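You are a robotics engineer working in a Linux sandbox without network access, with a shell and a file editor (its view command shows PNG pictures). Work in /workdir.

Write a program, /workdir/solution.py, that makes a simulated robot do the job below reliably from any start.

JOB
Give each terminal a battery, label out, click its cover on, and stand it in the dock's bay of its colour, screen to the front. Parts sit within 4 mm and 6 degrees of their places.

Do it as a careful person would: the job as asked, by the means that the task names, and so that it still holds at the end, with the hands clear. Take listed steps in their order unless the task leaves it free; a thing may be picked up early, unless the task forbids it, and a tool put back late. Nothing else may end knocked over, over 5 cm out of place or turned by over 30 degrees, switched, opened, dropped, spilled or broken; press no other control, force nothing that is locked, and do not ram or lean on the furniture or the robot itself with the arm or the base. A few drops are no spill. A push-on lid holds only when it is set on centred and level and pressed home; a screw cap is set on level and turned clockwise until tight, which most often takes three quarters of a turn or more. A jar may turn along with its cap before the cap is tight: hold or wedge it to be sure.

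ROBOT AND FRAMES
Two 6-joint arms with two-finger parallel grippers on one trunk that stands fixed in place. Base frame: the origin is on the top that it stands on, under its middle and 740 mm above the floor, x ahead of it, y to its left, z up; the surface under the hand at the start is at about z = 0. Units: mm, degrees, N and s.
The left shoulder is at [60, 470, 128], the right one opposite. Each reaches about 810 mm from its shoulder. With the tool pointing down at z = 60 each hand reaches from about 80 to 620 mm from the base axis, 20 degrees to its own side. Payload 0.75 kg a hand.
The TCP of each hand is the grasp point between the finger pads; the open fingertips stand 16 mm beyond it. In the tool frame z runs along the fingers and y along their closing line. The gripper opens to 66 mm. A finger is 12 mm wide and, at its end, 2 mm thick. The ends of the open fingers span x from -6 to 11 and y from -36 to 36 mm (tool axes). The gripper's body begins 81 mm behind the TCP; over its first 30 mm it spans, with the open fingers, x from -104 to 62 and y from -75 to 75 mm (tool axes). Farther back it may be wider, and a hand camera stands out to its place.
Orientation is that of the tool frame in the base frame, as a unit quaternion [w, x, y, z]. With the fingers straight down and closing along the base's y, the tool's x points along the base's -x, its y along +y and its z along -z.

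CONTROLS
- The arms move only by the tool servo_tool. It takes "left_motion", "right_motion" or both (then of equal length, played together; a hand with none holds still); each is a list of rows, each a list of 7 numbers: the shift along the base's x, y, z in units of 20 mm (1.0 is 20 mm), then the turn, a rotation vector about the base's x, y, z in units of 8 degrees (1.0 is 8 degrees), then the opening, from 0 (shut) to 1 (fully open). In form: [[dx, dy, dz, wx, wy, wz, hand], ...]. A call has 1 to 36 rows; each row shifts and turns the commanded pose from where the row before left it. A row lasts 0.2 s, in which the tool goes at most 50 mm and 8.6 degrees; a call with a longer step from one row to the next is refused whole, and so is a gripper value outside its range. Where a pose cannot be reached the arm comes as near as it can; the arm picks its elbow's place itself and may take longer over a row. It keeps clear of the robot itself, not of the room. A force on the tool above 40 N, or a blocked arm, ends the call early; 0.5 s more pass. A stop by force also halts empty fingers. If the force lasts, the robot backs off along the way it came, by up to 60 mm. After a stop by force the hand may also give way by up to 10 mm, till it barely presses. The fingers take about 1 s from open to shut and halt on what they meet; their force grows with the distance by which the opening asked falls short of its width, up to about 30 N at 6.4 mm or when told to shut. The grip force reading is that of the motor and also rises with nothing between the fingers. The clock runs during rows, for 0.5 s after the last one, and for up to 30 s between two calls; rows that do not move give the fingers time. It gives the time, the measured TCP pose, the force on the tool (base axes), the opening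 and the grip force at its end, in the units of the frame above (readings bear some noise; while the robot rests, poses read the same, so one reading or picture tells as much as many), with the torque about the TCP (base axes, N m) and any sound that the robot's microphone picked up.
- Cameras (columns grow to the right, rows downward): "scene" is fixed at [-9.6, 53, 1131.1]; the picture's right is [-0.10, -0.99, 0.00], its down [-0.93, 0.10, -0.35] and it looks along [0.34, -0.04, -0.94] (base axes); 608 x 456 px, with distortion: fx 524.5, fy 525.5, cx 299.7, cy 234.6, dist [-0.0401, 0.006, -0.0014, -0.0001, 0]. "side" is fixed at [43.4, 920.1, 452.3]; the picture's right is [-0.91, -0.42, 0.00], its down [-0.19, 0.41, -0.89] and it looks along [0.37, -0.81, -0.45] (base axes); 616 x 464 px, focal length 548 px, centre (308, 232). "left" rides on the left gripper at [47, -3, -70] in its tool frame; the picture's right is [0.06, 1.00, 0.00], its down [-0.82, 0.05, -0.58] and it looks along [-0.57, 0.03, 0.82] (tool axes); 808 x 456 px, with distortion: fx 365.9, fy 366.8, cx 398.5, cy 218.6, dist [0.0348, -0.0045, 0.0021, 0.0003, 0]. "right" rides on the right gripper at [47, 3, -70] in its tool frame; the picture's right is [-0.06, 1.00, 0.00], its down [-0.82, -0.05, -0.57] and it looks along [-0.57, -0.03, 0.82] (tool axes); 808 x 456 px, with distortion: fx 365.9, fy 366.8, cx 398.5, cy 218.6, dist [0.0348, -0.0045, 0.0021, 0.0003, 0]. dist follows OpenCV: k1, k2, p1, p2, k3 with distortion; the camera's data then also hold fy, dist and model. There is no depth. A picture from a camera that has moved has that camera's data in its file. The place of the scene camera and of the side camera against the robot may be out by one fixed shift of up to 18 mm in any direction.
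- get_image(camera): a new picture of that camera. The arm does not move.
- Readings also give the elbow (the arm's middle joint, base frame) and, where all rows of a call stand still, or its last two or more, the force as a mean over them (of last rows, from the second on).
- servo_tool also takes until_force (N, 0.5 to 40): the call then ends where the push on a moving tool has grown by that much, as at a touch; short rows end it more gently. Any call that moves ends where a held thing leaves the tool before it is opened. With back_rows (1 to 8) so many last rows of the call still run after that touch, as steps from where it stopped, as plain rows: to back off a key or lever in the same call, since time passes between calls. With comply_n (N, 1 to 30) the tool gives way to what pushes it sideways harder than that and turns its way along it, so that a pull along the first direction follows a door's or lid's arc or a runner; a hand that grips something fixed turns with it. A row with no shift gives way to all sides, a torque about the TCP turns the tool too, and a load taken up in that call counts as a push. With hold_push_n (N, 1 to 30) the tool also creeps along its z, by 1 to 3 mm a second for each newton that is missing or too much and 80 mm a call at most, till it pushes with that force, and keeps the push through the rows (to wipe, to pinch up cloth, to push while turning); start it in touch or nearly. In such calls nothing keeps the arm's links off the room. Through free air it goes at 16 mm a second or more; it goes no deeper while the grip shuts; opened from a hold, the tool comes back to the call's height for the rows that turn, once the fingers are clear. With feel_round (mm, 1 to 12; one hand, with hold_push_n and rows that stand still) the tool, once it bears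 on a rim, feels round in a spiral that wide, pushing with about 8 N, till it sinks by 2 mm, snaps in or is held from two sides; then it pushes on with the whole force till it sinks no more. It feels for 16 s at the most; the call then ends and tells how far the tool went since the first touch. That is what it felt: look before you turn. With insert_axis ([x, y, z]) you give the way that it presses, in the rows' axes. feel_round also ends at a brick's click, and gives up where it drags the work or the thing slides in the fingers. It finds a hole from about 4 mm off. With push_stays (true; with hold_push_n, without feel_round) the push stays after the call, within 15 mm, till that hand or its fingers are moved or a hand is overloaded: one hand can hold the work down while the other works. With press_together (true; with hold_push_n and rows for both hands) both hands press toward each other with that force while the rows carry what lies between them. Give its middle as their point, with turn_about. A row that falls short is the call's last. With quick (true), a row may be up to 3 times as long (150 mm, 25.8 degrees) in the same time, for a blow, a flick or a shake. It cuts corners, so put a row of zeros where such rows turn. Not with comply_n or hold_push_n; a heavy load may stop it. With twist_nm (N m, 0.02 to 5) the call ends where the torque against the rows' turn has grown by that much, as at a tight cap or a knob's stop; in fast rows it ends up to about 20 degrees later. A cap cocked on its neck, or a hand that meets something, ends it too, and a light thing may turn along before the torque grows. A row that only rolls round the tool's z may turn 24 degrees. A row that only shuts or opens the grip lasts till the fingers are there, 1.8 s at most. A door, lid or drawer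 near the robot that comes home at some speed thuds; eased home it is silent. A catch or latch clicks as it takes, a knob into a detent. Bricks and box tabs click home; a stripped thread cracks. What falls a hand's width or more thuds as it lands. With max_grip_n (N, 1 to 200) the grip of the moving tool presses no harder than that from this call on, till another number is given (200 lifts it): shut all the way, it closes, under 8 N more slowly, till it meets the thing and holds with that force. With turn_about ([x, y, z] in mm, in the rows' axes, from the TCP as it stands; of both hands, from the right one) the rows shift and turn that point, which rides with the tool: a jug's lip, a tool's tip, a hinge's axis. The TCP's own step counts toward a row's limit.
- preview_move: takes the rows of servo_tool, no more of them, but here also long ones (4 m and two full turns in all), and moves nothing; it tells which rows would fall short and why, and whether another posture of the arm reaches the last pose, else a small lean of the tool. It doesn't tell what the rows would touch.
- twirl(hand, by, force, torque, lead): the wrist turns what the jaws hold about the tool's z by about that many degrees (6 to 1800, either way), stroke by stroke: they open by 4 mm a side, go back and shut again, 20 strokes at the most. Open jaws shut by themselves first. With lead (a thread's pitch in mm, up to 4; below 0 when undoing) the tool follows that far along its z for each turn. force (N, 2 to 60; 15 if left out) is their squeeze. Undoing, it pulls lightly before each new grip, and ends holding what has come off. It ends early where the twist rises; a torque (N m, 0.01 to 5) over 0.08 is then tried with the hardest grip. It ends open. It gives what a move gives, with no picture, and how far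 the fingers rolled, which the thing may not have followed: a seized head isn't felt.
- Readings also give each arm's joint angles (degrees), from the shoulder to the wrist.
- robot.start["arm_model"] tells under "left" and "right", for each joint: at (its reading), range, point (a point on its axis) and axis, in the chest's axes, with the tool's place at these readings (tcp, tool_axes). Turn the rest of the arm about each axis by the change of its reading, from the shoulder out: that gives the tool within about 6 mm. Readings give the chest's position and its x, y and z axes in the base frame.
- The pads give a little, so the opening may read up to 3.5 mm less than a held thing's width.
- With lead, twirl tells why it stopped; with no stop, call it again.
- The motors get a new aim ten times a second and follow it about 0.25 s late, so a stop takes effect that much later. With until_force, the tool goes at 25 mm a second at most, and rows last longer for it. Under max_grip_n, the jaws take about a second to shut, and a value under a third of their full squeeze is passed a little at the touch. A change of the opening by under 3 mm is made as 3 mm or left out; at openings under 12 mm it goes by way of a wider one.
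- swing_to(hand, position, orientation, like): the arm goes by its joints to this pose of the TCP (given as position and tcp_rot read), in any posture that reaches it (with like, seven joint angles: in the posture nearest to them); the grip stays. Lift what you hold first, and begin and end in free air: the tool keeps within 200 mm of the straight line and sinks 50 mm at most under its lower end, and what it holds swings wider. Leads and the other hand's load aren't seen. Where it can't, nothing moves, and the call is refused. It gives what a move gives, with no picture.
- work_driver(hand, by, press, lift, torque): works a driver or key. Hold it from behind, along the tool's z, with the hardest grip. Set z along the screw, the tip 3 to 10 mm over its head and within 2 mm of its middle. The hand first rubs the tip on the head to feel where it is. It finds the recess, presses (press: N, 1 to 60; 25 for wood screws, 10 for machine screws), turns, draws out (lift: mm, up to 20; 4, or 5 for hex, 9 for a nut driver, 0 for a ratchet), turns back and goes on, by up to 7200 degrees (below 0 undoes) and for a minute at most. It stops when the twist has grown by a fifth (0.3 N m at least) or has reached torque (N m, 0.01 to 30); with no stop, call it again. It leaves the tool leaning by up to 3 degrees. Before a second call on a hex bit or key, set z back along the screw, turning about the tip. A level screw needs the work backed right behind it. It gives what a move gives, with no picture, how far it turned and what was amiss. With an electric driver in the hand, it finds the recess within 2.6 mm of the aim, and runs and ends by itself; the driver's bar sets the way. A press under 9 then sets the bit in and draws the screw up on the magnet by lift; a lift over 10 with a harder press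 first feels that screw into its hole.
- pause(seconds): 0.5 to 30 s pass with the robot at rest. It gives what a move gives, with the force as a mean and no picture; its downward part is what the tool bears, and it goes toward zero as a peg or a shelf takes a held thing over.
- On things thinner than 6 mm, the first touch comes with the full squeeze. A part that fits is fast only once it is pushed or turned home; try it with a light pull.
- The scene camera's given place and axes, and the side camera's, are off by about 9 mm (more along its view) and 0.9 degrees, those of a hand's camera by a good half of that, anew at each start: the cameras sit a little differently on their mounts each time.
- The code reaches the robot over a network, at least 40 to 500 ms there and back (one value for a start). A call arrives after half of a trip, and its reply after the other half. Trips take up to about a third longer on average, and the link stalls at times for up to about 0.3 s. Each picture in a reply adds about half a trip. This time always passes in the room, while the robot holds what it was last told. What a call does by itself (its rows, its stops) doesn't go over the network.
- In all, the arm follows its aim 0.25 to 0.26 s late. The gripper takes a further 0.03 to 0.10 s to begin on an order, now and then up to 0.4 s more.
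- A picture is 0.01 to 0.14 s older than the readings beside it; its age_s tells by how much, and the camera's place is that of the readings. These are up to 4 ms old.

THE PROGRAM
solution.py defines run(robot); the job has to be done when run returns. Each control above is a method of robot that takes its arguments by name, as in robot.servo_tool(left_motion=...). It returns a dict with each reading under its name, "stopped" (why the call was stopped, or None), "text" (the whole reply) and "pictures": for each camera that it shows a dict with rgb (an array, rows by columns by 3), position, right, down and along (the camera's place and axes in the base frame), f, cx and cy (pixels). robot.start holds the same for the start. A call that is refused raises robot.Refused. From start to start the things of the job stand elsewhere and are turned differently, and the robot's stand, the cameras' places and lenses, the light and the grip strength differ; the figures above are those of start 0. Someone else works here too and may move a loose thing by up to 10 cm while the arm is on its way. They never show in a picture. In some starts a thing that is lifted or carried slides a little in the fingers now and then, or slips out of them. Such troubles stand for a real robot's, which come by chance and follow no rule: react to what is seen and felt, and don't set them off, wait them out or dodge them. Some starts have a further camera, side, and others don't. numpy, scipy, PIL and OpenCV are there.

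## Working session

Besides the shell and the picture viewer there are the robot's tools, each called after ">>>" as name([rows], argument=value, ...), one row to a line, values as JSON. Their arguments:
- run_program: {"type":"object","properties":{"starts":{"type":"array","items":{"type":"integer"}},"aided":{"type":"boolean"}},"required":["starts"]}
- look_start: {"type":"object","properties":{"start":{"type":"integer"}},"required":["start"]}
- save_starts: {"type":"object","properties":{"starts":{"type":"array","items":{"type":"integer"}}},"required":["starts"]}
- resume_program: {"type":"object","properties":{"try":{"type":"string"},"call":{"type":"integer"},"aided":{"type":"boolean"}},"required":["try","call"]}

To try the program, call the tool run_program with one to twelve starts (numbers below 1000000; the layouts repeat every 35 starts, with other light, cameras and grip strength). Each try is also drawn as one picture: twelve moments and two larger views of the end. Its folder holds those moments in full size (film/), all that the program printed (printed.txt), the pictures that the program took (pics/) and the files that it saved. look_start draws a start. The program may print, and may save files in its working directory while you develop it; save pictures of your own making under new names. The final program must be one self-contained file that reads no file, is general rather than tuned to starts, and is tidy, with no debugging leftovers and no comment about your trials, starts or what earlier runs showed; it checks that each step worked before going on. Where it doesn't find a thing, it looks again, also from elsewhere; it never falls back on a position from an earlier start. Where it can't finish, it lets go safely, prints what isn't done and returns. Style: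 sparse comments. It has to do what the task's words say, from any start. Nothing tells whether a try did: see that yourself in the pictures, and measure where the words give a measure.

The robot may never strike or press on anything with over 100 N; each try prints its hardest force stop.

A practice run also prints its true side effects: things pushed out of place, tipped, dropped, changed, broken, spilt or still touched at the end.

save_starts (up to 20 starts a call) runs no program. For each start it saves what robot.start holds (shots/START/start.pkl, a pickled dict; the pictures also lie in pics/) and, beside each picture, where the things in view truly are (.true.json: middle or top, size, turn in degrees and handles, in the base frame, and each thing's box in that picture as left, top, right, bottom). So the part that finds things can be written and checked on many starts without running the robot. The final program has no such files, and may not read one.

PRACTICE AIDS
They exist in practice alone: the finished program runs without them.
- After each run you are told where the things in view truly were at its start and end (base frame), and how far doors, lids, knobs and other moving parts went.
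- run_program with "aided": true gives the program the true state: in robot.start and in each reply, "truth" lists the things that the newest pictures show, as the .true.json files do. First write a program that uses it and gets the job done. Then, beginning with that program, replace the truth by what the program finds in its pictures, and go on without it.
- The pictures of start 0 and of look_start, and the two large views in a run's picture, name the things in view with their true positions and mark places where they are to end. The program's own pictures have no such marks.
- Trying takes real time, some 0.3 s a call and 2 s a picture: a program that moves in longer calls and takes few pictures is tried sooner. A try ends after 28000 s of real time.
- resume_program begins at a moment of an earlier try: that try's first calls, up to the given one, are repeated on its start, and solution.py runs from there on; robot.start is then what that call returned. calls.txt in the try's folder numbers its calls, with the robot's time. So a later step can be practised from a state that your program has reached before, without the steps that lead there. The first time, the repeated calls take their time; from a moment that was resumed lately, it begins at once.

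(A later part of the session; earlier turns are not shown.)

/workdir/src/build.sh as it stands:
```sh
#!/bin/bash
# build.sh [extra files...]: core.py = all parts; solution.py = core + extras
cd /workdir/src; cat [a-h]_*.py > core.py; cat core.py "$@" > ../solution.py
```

```bash
cd /workdir; ls; wc -l src/*; cat build.sh
```

```text
dev
pics
runs
shots
solution.py
src
start0
tmp
  152 src/a_geometry.py
  135 src/b_models.py
    3 src/build.sh
  183 src/c_vision.py
 1035 src/core.py
   76 src/d_filter.py
   73 src/dbg.py
  150 src/e_arm.py
  147 src/f_world.py
  151 src/g_plan.py
   41 src/h_job.py
    6 src/x_survey.py
 2152 total
```

```bash
cd /workdir/src; cat a_geometry.py b_models.py
```

```text
"""Gives each terminal a battery and a cover and stands it in the dock's bay of its colour.

The hand cameras fit edge models of the things; a Kalman filter turns these fits into
the things' poses and the arms' reading errors. Units: mm, degrees, N.
"""
from collections import namedtuple
from itertools import product

import cv2
import numpy as np
from scipy.signal import fftconvolve
from scipy.spatial.transform import Rotation

RAD = np.pi / 180
X, Y, Z = np.eye(3)
norm = np.linalg.norm


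# ---------------------------------------------------------------- geometry

def pose(shift=(0, 0, 0), turn=(0, 0, 0)):
    T = np.eye(4)
    T[:3, :3] = cv2.Rodrigues(np.asarray(turn, float) * RAD)[0]
    T[:3, 3] = shift
    return T


def frame(x, y, z, origin=(0, 0, 0)):
    return np.r_[np.c_[x, y, z, origin], [[0, 0, 0, 1.0]]]


def rotvec(R):
    return Rotation.from_matrix(R).as_rotvec() / RAD


def twist(T):
    return np.r_[T[:3, 3], rotvec(T[:3, :3])]


def inverse(T):
    return frame(*T[:3, :3], -T[:3, 3] @ T[:3, :3])


def apply(T, points):
    return np.asarray(points, float) @ T[:3, :3].T + T[:3, 3]


def adjoint(T):
    """Maps a twist in the frame T to the same twist in the base frame."""
    A = np.zeros((6, 6))
    A[:3, :3] = A[3:, 3:] = T[:3, :3]
    A[:3, 3:] = np.cross(T[:3, 3], T[:3, :3].T).T * RAD
    return A


def raised(T, height):
    return pose(height * Z) @ T


def unit(v):
    return v / np.maximum(norm(v, axis=-1, keepdims=True), 1e-9)


def dot(a, b):
    return (a * b).sum(-1)


def angle(a, b):
    return np.arccos(np.clip(dot(unit(a), unit(b)), -1, 1)) / RAD


def wrap(degrees):
    return (degrees + 180) % 360 - 180


class Boxes:
    """A set of oriented boxes, each given as (pose, low corner, high corner)."""

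    def __init__(self, boxes):
        self.inverse = np.array([inverse(T) for T, _, _ in boxes])
        self.low = np.array([low for _, low, _ in boxes], float)[:, None]
        self.high = np.array([high for _, _, high in boxes], float)[:, None]

    def local(self, points):
        return points @ self.inverse[:, :3, :3].transpose(0, 2, 1) + self.inverse[:, None, :3, 3]

    def distance(self, points):
        p = self.local(points)
        d = np.maximum(self.low - p, p - self.high)
        return (norm(np.maximum(d, 0), axis=2) + np.minimum(d.max(2), 0)).min(0)

    def hide(self, eye, points, margin):
        start = self.local(eye[None])
        ray = self.local(points) - start
        ray[np.abs(ray) < 1e-9] = 1e-9
        a, b = (self.low - margin - start) / ray, (self.high + margin - start) / ray
        enter, leave = np.minimum(a, b).max(2), np.maximum(a, b).min(2)
        return ((enter < leave) & (enter < 1) & (enter > 0)).any(0)


# ---------------------------------------------------------------- kinematics

SIDES = {'left': 1, 'right': -1}
LINKS = (((0, 0, 0), Z), ((0, 0, 0), Y), ((59.55, 0, 300), Y), ((300, 0, 0), X), ((0, 0, 0), Y), ((0, 0, 0), X))
JOINT_ZERO = np.array([0, 0, 90, 0, 0, 0])
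JOINT_LOW = np.array([-170, -98, 22, -168, 14, -168])
JOINT_HIGH = np.array([170, 66, 170, 168, 121, 168])
FLANGE = frame(-Z, Y, X, 199.8 * X)
DOWN = frame(-X, Y, -Z)


def shoulder(side):
    return np.array([60, 470 * side, 128.0])


def chain(origin, joints):
    """The frames of the six joints, then that of the tool."""
    frames = [pose(origin)]
    for (shift, axis), q in zip(LINKS, joints - JOINT_ZERO):
        frames.append(frames[-1] @ pose(shift, axis * q))
    return frames[1:] + [frames[-1] @ FLANGE]


def forward(origin, joints):
    return chain(origin, joints)[-1]


def solve(origin, T):
    """The joints for a tool pose, with the elbow up and the wrist bent."""
    R, wrist = np.split((T @ inverse(FLANGE))[:3], [3], axis=1)
    x, y, z = wrist[:, 0] - origin
    upper, fore, reach = np.hypot(59.55, 300), 300, norm([x, y, z])
    rise = np.arctan2(z, np.hypot(x, y))
    at_shoulder = np.arccos(np.clip((upper**2 + reach**2 - fore**2) / (2 * upper * reach), -1, 1))
    at_wrist = np.arccos(np.clip((fore**2 + reach**2 - upper**2) / (2 * fore * reach), -1, 1))
    waist, slope = np.arctan2(y, x) / RAD, (at_wrist - rise) / RAD
    lean = 90 - (rise + at_shoulder + np.arctan2(59.55, 300)) / RAD
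    M = (pose(turn=waist * Z) @ pose(turn=slope * Y))[:3, :3].T @ R
    bend = np.array([np.arctan2(M[1, 0], -M[2, 0]), np.arccos(np.clip(M[0, 0], -1, 1)), np.arctan2(M[0, 1], M[0, 2])])
    return np.r_[waist, lean, slope + 90 - lean, bend / RAD]


def joint_margin(joints):
    return min((joints - JOINT_LOW).min(), (JOINT_HIGH - joints).min())


def over_table(side, azimuth, radius, height, pitch=0, roll=0):
    """A tool pose round the shoulder; azimuth counts toward the middle, pitch leans the fingers outward."""
    ring = pose(shoulder(side) * [1, 1, 0], -side * azimuth * Z) @ pose((radius, 0, height))
    return ring @ pose(turn=side * roll * Z) @ pose(turn=-pitch * Y) @ DOWN


# ---------------------------------------------------------------- models

COLOURS = ('red', 'yellow', 'green', 'blue')
FEATURES = COLOURS + ('vivid', 'dark')

# An edge is either the outline between two faces or a mark that shows while both face the camera.
# Its feature falls in the direction `out`; `steep` is how squarely the first face has to be seen.
Edge = namedtuple('Edge', 'start end face1 face2 out feature radius mark steep', defaults=(0, True, -1))
# Rectangles (x, y, half width, half length) that a feature fills between two heights.
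Blob = namedtuple('Blob', 'feature low high rects yaws ways', defaults=(range(0, 180, 10), (0, 180)))


def box_edges(low, high, feature, radius=0):
    corner = {-1: np.add(low, radius), 1: np.subtract(high, radius)}
    edges = []
    for (a, b, c), i, j in product(((X, Y, Z), (Y, Z, X), (Z, X, Y)), (-1, 1), (-1, 1)):
        base = corner[i] * b + corner[j] * c
        edges.append(Edge(base + corner[-1] * a, base + corner[1] * a, i * b, j * c, i * b + j * c,
                          feature, radius, False))
    return edges


def outline(points, z, feature, face=Z, hole=False, steep=0.25):
    """A flat mark with its corners given anticlockwise."""
    points = [np.r_[p, z] for p in points]
    return [Edge(a, b, face, face, unit(np.cross(b - a, Z)) * (-1 if hole else 1), feature, steep=steep)
            for a, b in zip(points, points[1:] + points[:1])]


def shortened(edge):
    inset = 0.18 * (edge.end - edge.start)
    return edge._replace(start=edge.start + inset, end=edge.end - inset)


def rectangle(x0, x1, y0, y1):
    return [(x0, y0), (x1, y0), (x1, y1), (x0, y1)]


class Shape:
    """Solid boxes, and points along the edges that show in a picture."""

    def __init__(self, solids, edges, blob=None, step=3):
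        self.solids, self.blob = solids, blob
        self.low, self.high = np.min([s[0] for s in solids], 0), np.max([s[1] for s in solids], 0)
        rows = []
        for e in edges:
            span = np.subtract(e.end, e.start)
            count = int(np.clip(norm(span) // step, 1, 24))
            rows += [(e.start + span * (i + 1) / (count + 1), span / count, e.face1, e.face2, e.out,
                      FEATURES.index(e.feature), e.radius, e.mark, e.steep) for i in range(count)]
        (self.points, self.along, self.face1, self.face2, self.out,
         self.feature, self.radius, self.mark, self.steep) = map(np.array, zip(*rows))

    def seen_from(self, eye):
        """The indices of the edge points that show, their places and their outward directions."""
        ray = unit(eye - self.points)
        a, b = dot(self.face1, ray), dot(self.face2, ray)
        shows = np.flatnonzero(np.where(self.mark, np.minimum(a, b) > 0, a * b < 0) & (a > self.steep))
        out = unit(np.cross(self.along[shows], ray[shows]))
        out *= np.sign(dot(out, self.out[shows]))[:, None]
        return shows, self.points[shows] + out * self.radius[shows, None], out

    def corners(self):
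        return np.array(list(product(*zip(self.low, self.high))))


# Origins lie under the middle of a thing as it lies at first; y points to its top end.
BATTERY_SEAT = pose((0, 12, 9))
COVER_SEAT = pose((0, 12, 21))
BATTERY_BOX = ((-18, -28, 0), (18, 28, 18))
COVER_BOX = ((-22.85, -33.35, 0), (22.85, 33.35, 11.6))
TERMINAL_BOX = ((-27.9, -67.7, 0), (27.9, 67.7, 21))
BAYS = (135, 45, -45, -135)
BAY_RIM, BAY_FLOOR = 54.5, 24


def label_edges(seat):
    y, z = seat[1:3, 3]
    return (outline(rectangle(-15.85, 15.85, y + 12.9, y + 24.8), z + 18, 'green')
            + outline(rectangle(-11.35, 10.15, y - 17.8, y - 9.2), z + 18, 'dark')[1:])


def terminal_shape(colour, stage):
    """A terminal that is empty (stage 0), has its battery (1) or has its cover too (2)."""
    ring = [(12 + 4.45 * np.cos(a * RAD), 57 + 4.45 * np.sin(a * RAD)) for a in range(0, 360, 40)]
    edges = box_edges(*TERMINAL_BOX, colour, 1.5) + outline(ring, 21, colour, hole=True)
    solids = [TERMINAL_BOX]
    if stage == 0:
        for e in outline(rectangle(-19, 19, -17, 41), 21, colour, hole=True, steep=0.55):
            edges.append(shortened(e)._replace(face2=e.out + 0.3 * Z, out=e.out + Z, mark=False))
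        for e in outline(rectangle(-16.6, 16.6, -14.9, 38.9), 9, colour, hole=True, steep=0.55):
            edges.append(shortened(e)._replace(face2=e.out + 0.1 * Z))
    if stage == 1:
        solids.append(apply(BATTERY_SEAT, BATTERY_BOX))
        edges += label_edges(BATTERY_SEAT)
    if stage == 2:
        solids.append(apply(COVER_SEAT, COVER_BOX))
        edges += [e._replace(out=-e.out) for e in box_edges(*solids[-1], colour) if e.face1[2] > 0 or e.face2[2] > 0]
    return Shape(solids, edges, Blob(colour, 0, 21, [(0, 0, 28, 68)]))


def dock_shape():
    """Its origin lies on the table under the middle of the row of bays; x points away from the front."""
    body = ((-50, -185, 0), (34, 185, BAY_FLOOR))
    edges = [e for y in BAYS for e in outline(rectangle(-40.15, -21.85, y - 26.1, y + 26.1), BAY_FLOOR - 0.2, 'vivid')]
    sockets = [((-17, y - 34.75, 0), (17, y + 34.75, BAY_RIM)) for y in BAYS]
    patches = Blob('vivid', BAY_FLOOR, BAY_FLOOR, [(-31, y, 9, 26) for y in BAYS], range(-45, 46, 3), [0])
    return Shape([body] + sockets, edges, patches)


def finger_shape(gap):
    edges = []
    for s in (1, -1):
        outer, base, tip, inner, root = np.array(
            [(8.46, 2.77, 15), (16.55, 19.7, -25), (8.3, 0, 16.2), (-1.5, 0, 16.2), (-18.07, 4.45, -30)]
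        ) * [1, s, 1] + s * gap / 2 * Y
        for a, b, out in ((outer, base, X + Z), (tip, inner, Z - s * Y), (inner, root, -X - s * Y)):
            edges.append(Edge(a, b, X - Z, X - Z, out, 'dark'))
    return Shape([((0, 0, 0), (0, 0, 0))], edges, step=1.5)


BATTERY = Shape([BATTERY_BOX], label_edges(pose()), Blob('green', 18, 18, [(0, 19, 16, 6)]), step=1.5)
COVER = Shape([COVER_BOX], box_edges(*COVER_BOX, 'dark', 0.5), Blob('dark', 0, 12, [(0, 0, 23, 33)], ways=[0]))

# The pole between the arms and the arms' feet.
FIXTURES = [(pose(), (-45, -45, 0), (45, 45, 40)), (pose(), (-45, -25, 0), (25, 25, 1200))] + [
    (pose(shoulder(side) * [1, 1, 0]), low, high) for side in (1, -1)
    for low, high in (((-200, -100, 0), (100, 100, 20)), ((-75, -75, 0), (75, 75, 170)))]
# Whatever stands behind the dock on its left, in the dock's frame: a board that leans back.
BACKDROP = (pose((40, 0, 0), 27 * Y), (0, 40, 0), (150, 680, 305))
# The gripper without its fingers, in the tool frame.
GRIPPER = (((-104, -75, -111), (62, 75, -81)), ((-104, -45, -170), (45, 45, -111)),
           ((30, -24, -105), (78, 24, -60)), ((-25, -25, -230), (25, 25, -170)))
```

```bash
cd /workdir/src; cat c_vision.py d_filter.py
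```

```text
# ---------------------------------------------------------------- pictures

TABLE = ((-110, -640), (690, 640))
# A fit: the twist from the expected pose, its covariance, the share of the visible edges that were found
# and the share of the edges that were visible.
Fit = namedtuple('Fit', 'shift covariance quality visible')


def feature_map(rgb, feature):
    """About 1 where a white-balanced picture shows the feature and 0 on the table."""
    r, g, b = rgb[..., 0], rgb[..., 1], rgb[..., 2]
    value = np.maximum(np.maximum(r, g), b) + 12
    if feature == 'dark':
        return -np.log(value / 150) / 0.7
    if feature == 'vivid':
        return np.max([feature_map(rgb, colour) for colour in COLOURS], 0)
    if feature == 'red':
        excess = r - np.maximum(g, b) - 0.6 * np.abs(g - b)
    elif feature == 'yellow':
        excess = np.minimum(r, 1.1 * g) - b - 0.5 * np.abs(0.85 * r - g)
    elif feature == 'green':
        excess = 1.5 * (g - np.maximum(r, b))
    else:
        excess = 1.3 * (b - np.maximum(r, g))
    return np.clip((excess / value - 0.1) / 0.2, 0, 1)


def table_colour(rgb):
    pixels = rgb[::4, ::4].reshape(-1, 3).astype(float)
    value = pixels.max(1)
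    plain = (value >= np.percentile(value, 55)) & (pixels.min(1) > 0.68 * value) & (value < 250)
    return np.median(pixels[plain], 0) if plain.any() else np.full(3, 150.0)


class View:
    """One picture of a hand camera."""

    def __init__(self, picture, white):
        self.rgb = cv2.GaussianBlur(picture['rgb'] * np.float32(150 / white), (0, 0), 0.7)
        self.focal = np.array([picture['f'], picture.get('fy', picture['f'])])
        self.centre = np.array([picture['cx'], picture['cy']])
        self.distortion = np.array(picture.get('dist', np.zeros(5)), float)
        self.clear = np.ones(self.rgb.shape[:2], np.float32)

    def project(self, points):
        """Pixels of points given in the camera's frame."""
        depth = np.maximum(points[..., 2], 1e-3)
        x, y = np.clip(points[..., 0] / depth, -3, 3), np.clip(points[..., 1] / depth, -3, 3)
        r = np.minimum(x * x + y * y, 3)
        k1, k2, p1, p2, k3 = self.distortion
        scale = 1 + r * (k1 + r * (k2 + r * k3))
        return np.stack([x * scale + 2 * p1 * x * y + p2 * (r + 2 * x * x),
                         y * scale + 2 * p2 * x * y + p1 * (r + 2 * y * y)], -1) * self.focal + self.centre

    @staticmethod
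    def sample(image, pixels):
        return cv2.remap(image, pixels.astype(np.float32), None, cv2.INTER_LINEAR)

    def mask_fingers(self, tool, gap):
        """Rules out the pixels that the fingers cover; tool is the tool's pose in the camera's frame."""
        covered = np.zeros(self.clear.shape, np.uint8)
        for s in (1, -1):
            corners = np.array([(-33, 6, -60), (-18, 4.4, -30), (-1.5, 0, 16.2), (8.3, 0, 16.2), (8.5, 2.8, 15),
                                (17, 20, -25), (24, 60, -28), (24, 150, -28), (-33, 150, -60)])
            pixels = self.project(apply(tool, (corners + gap / 2 * Y) * [1, s, 1]))
            cv2.fillPoly(covered, [pixels.round().astype(np.int32)], 1)
        self.clear = np.float32(cv2.dilate(covered, np.ones((9, 9))) == 0)

    def gradient(self, M, points, normals):
        """How far each point moves along its normal, in pixels, for a twist of the pose M."""
        p = apply(M, points)
        g = normals * self.focal / p[:, 2:]
        g = np.c_[g, -dot(g, p[:, :2]) / p[:, 2]] @ M[:3, :3]
        return np.c_[g, np.cross(points, g) * RAD]

    def edge_points(self, shape, M, occluders):
        """The shape's edge points that should show: indices, places, pixels, normals, steps along the edge."""
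        index, points, out = shape.seen_from(inverse(M)[:3, 3])
        p = apply(M, points)
        pixels = self.project(p)
        along = (self.project(apply(M, points + 0.01 * shape.along[index])) - pixels) * 100
        normals = unit(along[:, ::-1] * [1, -1])
        normals *= np.sign(dot(self.project(apply(M, points + 0.1 * out)) - pixels, normals))[:, None]
        shows = p[:, 2] > 25
        if len(p):
            around = pixels[:, None] + np.array([-3, 0, 3])[:, None] * normals[:, None]
            shows &= self.sample(self.clear, around).min(1) > 0.99
        if occluders and shows.any():
            shows[shows] = ~occluders.hide(np.zeros(3), p[shows], 1)
        return index[shows], points[shows], pixels[shows], normals[shows], along[shows]

    def find_edges(self, features, pixels, normals, along, reach):
        """Searches along the normals for a fall of the features; gives its offsets and its contrast."""
        steps = np.arange(-reach - 4, reach + 5)
        line = pixels[:, None] + steps[:, None] * normals[:, None]
        spread = unit(along) * np.minimum(norm(along, axis=1, keepdims=True), 8)
        rgb = np.mean([self.sample(self.rgb, line + k * spread[:, None]) for k in (-0.4, -0.2, 0, 0.2, 0.4)], 0)
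        level = np.zeros(line.shape[:2])
        for feature in set(features):
            level[features == feature] = feature_map(rgb[features == feature], FEATURES[feature])
        clear = self.sample(self.clear, line) > 0.99
        contrast = np.clip(level[:, 2:-6] - level[:, 6:-2], 0, 1.2) * (clear[:, 2:-6] & clear[:, 6:-2])
        best = (contrast * (1 - 0.4 * (steps[4:-4] / (reach + 1))**2)).argmax(1)
        rows = np.arange(len(best))
        slope = dot(rgb[:, :-1] - rgb[:, 1:], (rgb[rows, best + 2] - rgb[rows, best + 6])[:, None])
        weight = np.maximum(slope[rows[:, None], best[:, None] + np.arange(2, 6)], 0)**2 + 1e-6
        return best - reach + weight @ np.arange(-1.5, 2) / weight.sum(1), contrast[rows, best]

    def fit(self, shape, expected, prior, occluders=None, start=None, reach=None):
        """Fits the shape's pose in the camera's frame; None if too little of it is in view."""
        M = expected if start is None else start
        information = np.linalg.inv(prior)
        final = 2
        while final:
            index, points, pixels, normals, along = self.edge_points(shape, M, occluders)
            weight = np.minimum(norm(along, axis=1) / 4, 1)
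            if weight.sum() < 8:
                return None
            if reach is None:
                J = self.gradient(M, points, normals)
                reach = int(np.clip(3 * np.sqrt(dot(J @ prior, J).mean()), 4, 32))
            offsets, contrast = self.find_edges(shape.feature[index], pixels, normals, along, reach)
            found = pixels + offsets[:, None] * normals
            for k in range(3):
                residual = dot(found - self.project(apply(M, points)), normals)
                J = self.gradient(M, points, normals)
                scale = max(1.0, 0.5 * reach * 0.7**k)
                w = weight * (contrast > 0.25) / (scale * (1 + (residual / scale)**2))**2
                covariance = np.linalg.inv(J.T @ (J * w[:, None]) + information)
                step = covariance @ (J.T @ (w * residual) - information @ twist(inverse(expected) @ M))
                M = M @ pose(step[:3], step[3:])
            final -= reach <= 4
            reach = max(3, int(reach * 0.6))
        hit = (contrast > 0.25) & (np.abs(residual) < 2)
        groups = weight[:, None] * np.c_[J[:, :2]**2, shape.mark[index]]
        slack = 0.04 * np.array([groups[:, :2].sum()] * 2 + [weight.sum()])
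        quality = ((groups[hit].sum(0) + slack * hit.mean()) / (groups.sum(0) + slack)).min()
        visible = len(index) / len(shape.seen_from(inverse(M)[:3, 3])[0])
        return Fit(twist(inverse(expected) @ M), covariance, quality, visible)

    def detect(self, blob, camera, area, count):
        """Table poses at which the blob shows best, found in a top view of the area."""
        rects = np.array(blob.rects, float)
        cell = max(2.5, rects[:, 2].min() / 6)
        xs, ys = (np.arange(low, high, cell, dtype=np.float32) for low, high in zip(*area))
        ground = np.stack(np.broadcast_arrays(xs[None], ys[:, None], np.float32(0)), -1)
        level, known = np.inf, True
        for height in {blob.low, blob.high}:
            points = apply(inverse(camera), ground + height * Z)
            pixels = self.project(points)
            known &= (self.sample(self.clear, pixels) > 0.99) & (norm(points, axis=2) < 720) & (points[..., 2] > 25)
            rgb = self.sample(self.rgb, pixels)
            here = feature_map(rgb, blob.feature)
            if blob.feature == 'dark':
                here = np.clip(here - 0.3 - 2 * feature_map(rgb, 'vivid'), 0, 1)
            level = np.minimum(level, here)
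        level = np.float32(level * known)
        middle = rects[:, :2].mean(0)
        rects[:, :2] -= middle
        radius = int(norm(np.abs(rects[:, :2]) + rects[:, 2:] + 8, axis=1).max() / cell) + 1
        if level.sum() * cell**2 < rects[:, 2:].prod(1).sum():
            return []
        x, y, width, height = cv2.boundingRect(np.uint8(level > 0.1))
        level, xs, ys = level[y:y + height, x:x + width], xs[x:], ys[y:]
        grid = np.stack(np.meshgrid(*[np.arange(-radius, radius + 1) * cell] * 2), -1)
        scores = []
        for yaw in blob.yaws:
            local = grid @ pose(turn=yaw * Z)[:2, :2]
            outside = (np.abs(local[:, :, None] - rects[:, :2]) - rects[:, 2:]).max(3).min(2)
            inner, ring = outside < 0, (outside > 1) & (outside < 8)
            kernel = np.float32(inner / inner.sum() - ring / ring.sum())
            scores.append(fftconvolve(level, kernel, 'same'))
        best, poses = np.max(scores, 0), []
        for _ in range(count):
            i, j = np.unravel_index(best.argmax(), best.shape)
            if best[i, j] < 0.25:
                break
            yaw = blob.yaws[np.argmax([score[i, j] for score in scores])]
            poses.append([pose((xs[j], ys[i], 0), (yaw + way) * Z) @ pose(np.r_[-middle, 0]) for way in blob.ways])
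            cv2.circle(best, (int(j), int(i)), int(0.8 * radius), 0, -1)
        return poses


# ---------------------------------------------------------------- estimates

class Filter:
    """The joint covariance of all estimates; each member applies its own share of a correction."""

    def __init__(self):
        self.P = np.zeros((0, 0))
        self.members = []

    def add(self, member, sigma):
        member.states = len(self.P) + np.arange(len(sigma))
        self.members.append(member)
        self.P = np.pad(self.P, (0, len(sigma)))
        self.loosen(member.states, sigma)

    def loosen(self, states, sigma, keep=1.0):
        self.P[states] *= keep
        self.P[:, states] *= keep
        self.P[states, states] += np.square(sigma)

    def spread(self, H):
        return H @ self.P @ H.T

    def update(self, H, prior, fit):
        information = np.linalg.inv(prior)
        gain = self.P @ H.T @ information
        step = gain @ fit.shift
        self.P -= gain @ (prior - fit.covariance) @ gain.T
        self.P = (self.P + self.P.T) / 2
        for member in self.members:
            member.correct(step[member.states])
        # A large step leaves a share of its size as linearisation error.
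        size = norm(fit.shift[3:]) * RAD
        self.P += np.diag((size * step)**2)


class Frame:
    """An estimated pose, in the base frame or relative to a parent."""

    def __init__(self, estimates, parent=None, sigma=np.zeros(6)):
        self.filter, self.parent, self.local = estimates, parent, pose()
        estimates.add(self, sigma)

    @property
    def T(self):
        return self.parent.T @ self.local if self.parent else self.local

    def jacobian(self):
        J = self.parent.jacobian() if self.parent else np.zeros((6, len(self.filter.P)))
        J[:, self.states] += adjoint(self.T)
        return J

    def correct(self, step):
        self.local = self.local @ pose(step[:3], step[3:])

    def assume(self, T, sigma, parent=None):
        self.parent = parent
        self.local = inverse(parent.T) @ T if parent else T
        self.filter.loosen(self.states, sigma, keep=0)

    def doubt(self, sigma):
        self.filter.loosen(self.states, sigma)


class Thing(Frame):
    def __init__(self, estimates, kind, shape, colour=None):
        super().__init__(estimates)
        self.kind, self.shape, self.colour = kind, shape, colour
        self.name = f'{colour} {kind}' if colour else kind
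        self.known = self.seen = False
        self.stage = 0

    def boxes(self):
        return [(self.T, low, high) for low, high in self.shape.solids]
```

```bash
cd /workdir/src; cat e_arm.py f_world.py
```

```text
# ---------------------------------------------------------------- arms

class Setback(Exception):
    """A step did not work out; the job is taken up again from what is then seen."""


# The joints' readings are off by a constant and by a smaller part that drifts with the posture.
OFFSET_SIGMA = np.full(6, 2.0)
DRIFT_SIGMA = np.array([0.06, 0.09, 0.09, 0.09, 0.09, 0.07])
SHOULDER_SIGMA = np.full(3, 4.0)
DRIFT_RANGE = 80
# How far a joint trails its aim because of friction.
PLAY = np.array([0.25, 0.5, 0.42, 0.08, 0.08, 0.12])
FULL_GAP = 66
# Sections of a finger: height along the tool, x from and to, thickness.
FINGER = ((16, -2, 9, 3), (5, -6, 11, 7), (-8, -11, 14, 13), (-28, -18, 18, 21), (-50, -28, 28, 45), (-81, -30, 30, 45))


def box_points(low, high, step):
    return np.array(list(product(*(np.linspace(a, b, int((b - a) // step) + 2) for a, b in zip(low, high)))))


GRIPPER_POINTS = np.vstack([box_points(low, high, 30) for low, high in GRIPPER])
FINGER_POINTS = np.array([(x, y, z) for z, x0, x1, t in FINGER for x in (x0, (x0 + x1) / 2, x1) for y in (0, t)])


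def tool_points(gap):
    finger = FINGER_POINTS + gap / 2 * Y
    return np.vstack([GRIPPER_POINTS, finger, finger * [1, -1, 1]])


class Arm:
    """Moves one arm by its true joint angles, as far as they are known."""

    def __init__(self, robot, name, estimates):
        self.robot, self.name, self.side, self.filter = robot, name, SIDES[name], estimates
        self.nominal = shoulder(self.side)
        self.errors = np.zeros(15)
        estimates.add(self, np.r_[OFFSET_SIGMA, DRIFT_SIGMA, SHOULDER_SIGMA])
        self.mount = pose((47.2, -2.9 * self.side, -69.5), (90 - 3.45 * self.side) * Z) @ pose(turn=-35.11 * X)
        self.eye = Frame(estimates, self, (3, 3, 3.8, 0.35, 0.35, 0.35))
        self.white = None
        self.has_seen_dock = False
        self.held = None
        self.opening = 1.0
        self.read(robot.start)
        self.aim = self.reading.copy()
        self.last_look = self.reading.copy()
        self.trail = np.zeros(6)
        self.sag = np.zeros(6)

    def read(self, reply):
        w, x, y, z = reply[f'{self.name}_tcp_rot']
        T = pose(reply[f'{self.name}_position'], Rotation.from_quat([x, y, z, w]).as_rotvec() / RAD)
        self.reading = solve(self.nominal, T)
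        self.gap = reply[f'{self.name}_finger_gap']
        self.correct(0)

    def read_camera(self, picture):
        u, _, v = np.linalg.svd(np.c_[picture['right'], picture['down'], picture['along']])
        self.reading = solve(self.nominal, frame(*(u @ v).T, picture['position']) @ inverse(self.mount))
        keep = np.exp(-norm(self.reading - self.last_look) / DRIFT_RANGE)
        self.filter.loosen(self.states[6:12], DRIFT_SIGMA * np.sqrt(1 - keep**2) + 0.005, keep)
        self.errors[6:12] *= keep
        self.last_look = self.reading
        self.correct(0)

    def correct(self, step):
        self.errors += step
        self.joints = self.reading + self.errors[:6] + self.errors[6:12]
        self.shoulder = self.nominal + self.errors[12:]
        *self.frames, self.T = chain(self.shoulder, self.joints)

    def solve(self, T):
        return solve(self.shoulder, T)

    def jacobian(self):
        J = np.zeros((6, len(self.filter.P)))
        columns = [adjoint(T)[:, 3:] @ axis for T, (_, axis) in zip(self.frames, LINKS)]
        J[:, self.states] = np.c_[np.transpose(columns * 2), np.eye(6, 3)]
        return J

    @property
    def camera(self):
        return self.eye.T @ self.mount

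    def boxes(self):
        boxes = [(self.T, low, high) for low, high in GRIPPER]
        for (z1, *_), (z0, x0, x1, t) in zip(FINGER, FINGER[1:]):
            y = self.gap / 2
            boxes += [(self.T, (x0, y, z0), (x1, y + t, z1)), (self.T, (x0, -y - t, z0), (x1, -y, z1))]
        return boxes + [(self.frames[1], (-35, -50, 0), (70, 50, 330)), (self.frames[2], (0, -40, -30), (320, 40, 30))]

    def servo(self, rows, **options):
        reply = self.robot.servo_tool(**{f'{self.name}_motion': rows}, **options)
        self.read(reply)
        self.reply = reply
        if reply['stopped']:
            self.aim = self.reading + self.sag
        return reply

    def rows_to(self, aim, speed):
        """Rows that take the commanded pose to the joints `aim` at up to `speed` mm a row."""
        def steps(count):
            poses = [forward(self.nominal, q) for q in np.linspace(self.aim, aim, count + 1)]
            return np.array([np.r_[b[:3, 3] - a[:3, 3], rotvec(b[:3, :3] @ a[:3, :3].T)]
                             for a, b in zip(poses, poses[1:])])
        probe = steps(1 + int(np.abs(aim - self.aim).max() // 10))
        count = max(len(probe) * max(norm(probe[:, :3], axis=1).max() / speed, norm(probe[:, 3:], axis=1).max() / 7.5),
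                    np.abs(aim - self.aim).max() / 9, 1)
        rows = steps(int(np.ceil(count))) / np.repeat([20, 8], 3)
        self.aim = aim
        return [row.tolist() + [self.opening] for row in rows]

    def follow(self, path, speed=36, free=True, **options):
        """Runs through a list of joint angles. A free move also learns how far the arm sags."""
        rows, here, error = [], self.joints, self.joints - self.reading
        for joints in path:
            self.trail = np.where(np.abs(joints - here) > 0.06, np.sign(joints - here), self.trail)
            rows += self.rows_to(joints - error + self.sag + PLAY * self.trail, speed)
            here = joints
        rows.append([0] * 6 + [self.opening])
        for i in range(0, len(rows), 36):
            reply = self.servo(rows[i:i + 36], **options)
            if reply['stopped']:
                return reply['stopped']
        if free:
            lag = self.aim - self.reading - self.sag
            self.trail = np.clip(lag / PLAY, -1, 1)
            self.sag += lag - PLAY * self.trail
        return None

    def line_path(self, goal, start=None):
        start = self.T if start is None else start
        step = twist(inverse(start) @ goal)
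        count = 1 + int(max(norm(step[:3]) / 20, norm(step[3:]) / 6))
        return [self.solve(start @ pose(step[:3] * t, step[3:] * t)) for t in np.arange(1, count + 1) / count]

    def line(self, goal, speed=25, **options):
        return self.follow(self.line_path(goal), speed, **options)

    def grip(self, gap, **options):
        self.opening = float(np.clip(gap / FULL_GAP, 0, 1))
        return self.servo([[0] * 6 + [self.opening]] * 2, **options)

    def miss(self, goal):
        """From the tool to a goal: the shift in base axes and the angle."""
        return goal[:3, 3] - self.T[:3, 3], norm(rotvec(goal[:3, :3] @ self.T[:3, :3].T))


# ---------------------------------------------------------------- the world as seen

MODEL_ERROR = np.diag(np.square([0.2, 0.2, 0.25, 0.2, 0.2, 0.12]))
ON_TABLE = np.array([150, 150, 0.2, 0.15, 0.15, 60])
GOOD_FIT = 0.6
GATE = 45


class World:
    def __init__(self, robot):
        self.robot, self.filter = robot, Filter()
        self.left, self.right = self.arms = [Arm(robot, name, self.filter) for name in SIDES]
        self.dock = Thing(self.filter, 'dock', dock_shape())
        self.bays = {}
        self.terminals = [Thing(self.filter, 'terminal', terminal_shape(colour, 0), colour) for colour in COLOURS]
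        self.things = [self.dock] + self.terminals + [
            Thing(self.filter, kind, shape) for kind, shape in (('battery', BATTERY), ('cover', COVER)) for _ in COLOURS]

    def other(self, arm):
        return self.right if arm is self.left else self.left

    def boxes(self, arm, without=()):
        """All that stands in the way of an arm or of its camera."""
        boxes = self.other(arm).boxes() + FIXTURES
        if self.dock.known:
            boxes.append((self.dock.T @ BACKDROP[0], *BACKDROP[1:]))
        return boxes + [box for t in self.things if t.known and t not in without for box in t.boxes()]

    def occluders(self, arm, thing):
        to_camera = inverse(arm.camera)
        return Boxes([(to_camera @ T, low, high) for T, low, high in self.boxes(arm, [thing])])

    def picture(self, arm):
        picture = self.robot.get_image(camera=arm.name)['pictures'][arm.name]
        arm.read_camera(picture)
        if arm.white is None:
            arm.white = table_colour(picture['rgb'])
        return View(picture, arm.white)

    def fit_fingers(self, view, arm):
        """Finds how the camera sits on the gripper."""
        H = np.zeros((6, len(self.filter.P)))
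        H[:, arm.eye.states] = -adjoint(arm.eye.local)
        prior = self.filter.spread(H) + MODEL_ERROR
        fit = view.fit(finger_shape(arm.gap), inverse(arm.camera) @ arm.T, prior)
        if fit and fit.quality > 0.7:
            self.filter.update(H, prior, fit)

    def look(self, arm, survey=False):
        """Takes a picture and brings all that it shows up to date."""
        view = self.picture(arm)
        if survey and arm.gap > 60:
            self.fit_fingers(view, arm)
        view.mask_fingers(inverse(arm.camera) @ arm.T, arm.gap)
        for thing in self.things:
            thing.seen = None
            if thing.parent:
                thing.seen = self.track_held(view, arm, thing)
            elif thing.known:
                thing.seen = self.track(view, arm, thing)
            if thing.seen is False and not thing.parent:
                thing.seen = self.search(view, arm, thing, (thing.T[:2, 3] - 190, thing.T[:2, 3] + 190))
            elif survey and not thing.known and (arm.has_seen_dock or thing.kind in ('dock', 'terminal')):
                thing.seen = self.search(view, arm, thing, TABLE) or None
            arm.has_seen_dock |= bool(self.dock.seen)
        return view

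    def track(self, view, arm, thing, start=None):
        """True if the thing shows where expected, False if it does not, None if it is out of sight."""
        ray = arm.camera[:3, 3] - thing.T[:3, 3]
        if norm(ray) > 620:
            return None
        H = adjoint(inverse(thing.T)) @ (thing.jacobian() - arm.eye.jacobian())
        prior = self.filter.spread(H) + MODEL_ERROR
        if start is None and not thing.parent and np.sqrt(prior[0, 0] + prior[1, 1]) > 15:
            return None if thing.kind in ('battery', 'cover') else False
        fit = view.fit(thing.shape, inverse(arm.camera) @ thing.T, prior, self.occluders(arm, thing),
                       start, None if start is None else 4)
        if fit is None:
            return None
        if fit.quality < GOOD_FIT or fit.shift @ np.linalg.solve(prior, fit.shift) > GATE:
            return False if thing.parent or norm(ray) < 450 and angle(ray, Z) < 58 else None
        self.filter.update(H, prior, fit)
        return True

    def track_held(self, view, arm, thing):
        """Follows a thing that may have slid between the pads."""
        along_pads = thing.local[1, :3]**2
        slide = np.r_[1 - along_pads, 1.5 * along_pads] + 0.1
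        for sigma in (0.4, 2.5, 7):
            thing.doubt(sigma * slide)
            seen = self.track(view, arm, thing)
            if seen is not False:
                return seen
        self.filter.loosen(thing.states, 2.5 * slide, keep=0)
        return False

    def try_pose(self, view, arm, thing, T):
        """How well the thing fits near the table pose T, and its fitted pose in the camera's frame."""
        H = adjoint(inverse(T)) @ arm.eye.jacobian()
        prior = self.filter.spread(H) + np.diag(ON_TABLE**2) + MODEL_ERROR
        expected = inverse(arm.camera) @ T
        reach = int(np.clip(7 * view.focal[0] / norm(expected[:3, 3]), 7, 28))
        fit = view.fit(thing.shape, expected, prior, self.occluders(arm, thing), reach=reach)
        if not fit or fit.visible < (0.9 if thing.kind == 'battery' else 0.6):
            return 0, None
        if fit.shift[2:5] @ np.linalg.solve(prior[2:5, 2:5], fit.shift[2:5]) > 20:
            return 0, None
        return fit.quality, expected @ pose(fit.shift[:3], fit.shift[3:])

    def search(self, view, arm, thing, area):
        """Looks for a thing anywhere in an area of the table."""
        alike = [t for t in self.things if t.known and t is not thing and t.kind == thing.kind and not t.colour]
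        taken = Boxes(self.boxes(arm, [thing]))
        found = []
        for options in view.detect(thing.shape.blob, arm.camera, area, 3 + len(alike)):
            marked = apply(options[0], [(x, y, thing.shape.blob.high / 2) for x, y, _, _ in thing.shape.blob.rects])
            if taken.distance(marked).min() < 4:
                continue
            fits = sorted(((*self.try_pose(view, arm, thing, T), T) for T in options), key=lambda fit: -fit[0])
            distinct = all(norm((t.T - fits[0][2])[:2, 3]) > 36 for t in alike)
            if distinct and fits[0][0] > max([0.72] + [fit[0] + 0.12 for fit in fits[1:]]):
                found.append(fits[0])
        if not found:
            return False
        _, M, T = max(found, key=lambda fit: fit[0])
        if thing is self.dock and not self.read_bays(view, M):
            return False
        if thing.known and self.track(view, arm, thing, M):
            return True
        thing.assume(T, ON_TABLE)
        thing.known = True
        return self.track(view, arm, thing, M)

    def read_bays(self, view, M):
        bays = {}
        for y in BAYS:
            pixels = view.project(apply(M, box_points((-36, y - 20, BAY_FLOOR), (-26, y + 20, BAY_FLOOR), 5)))[None]
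            rgb = view.sample(view.rgb, pixels)
            share, colour = max((feature_map(rgb, colour).mean(), colour) for colour in COLOURS)
            if share > 0.3:
                bays[colour] = y
        if len(bays) == len(BAYS):
            self.bays = bays
        return len(bays) >= 3 and bays.items() <= self.bays.items()
```

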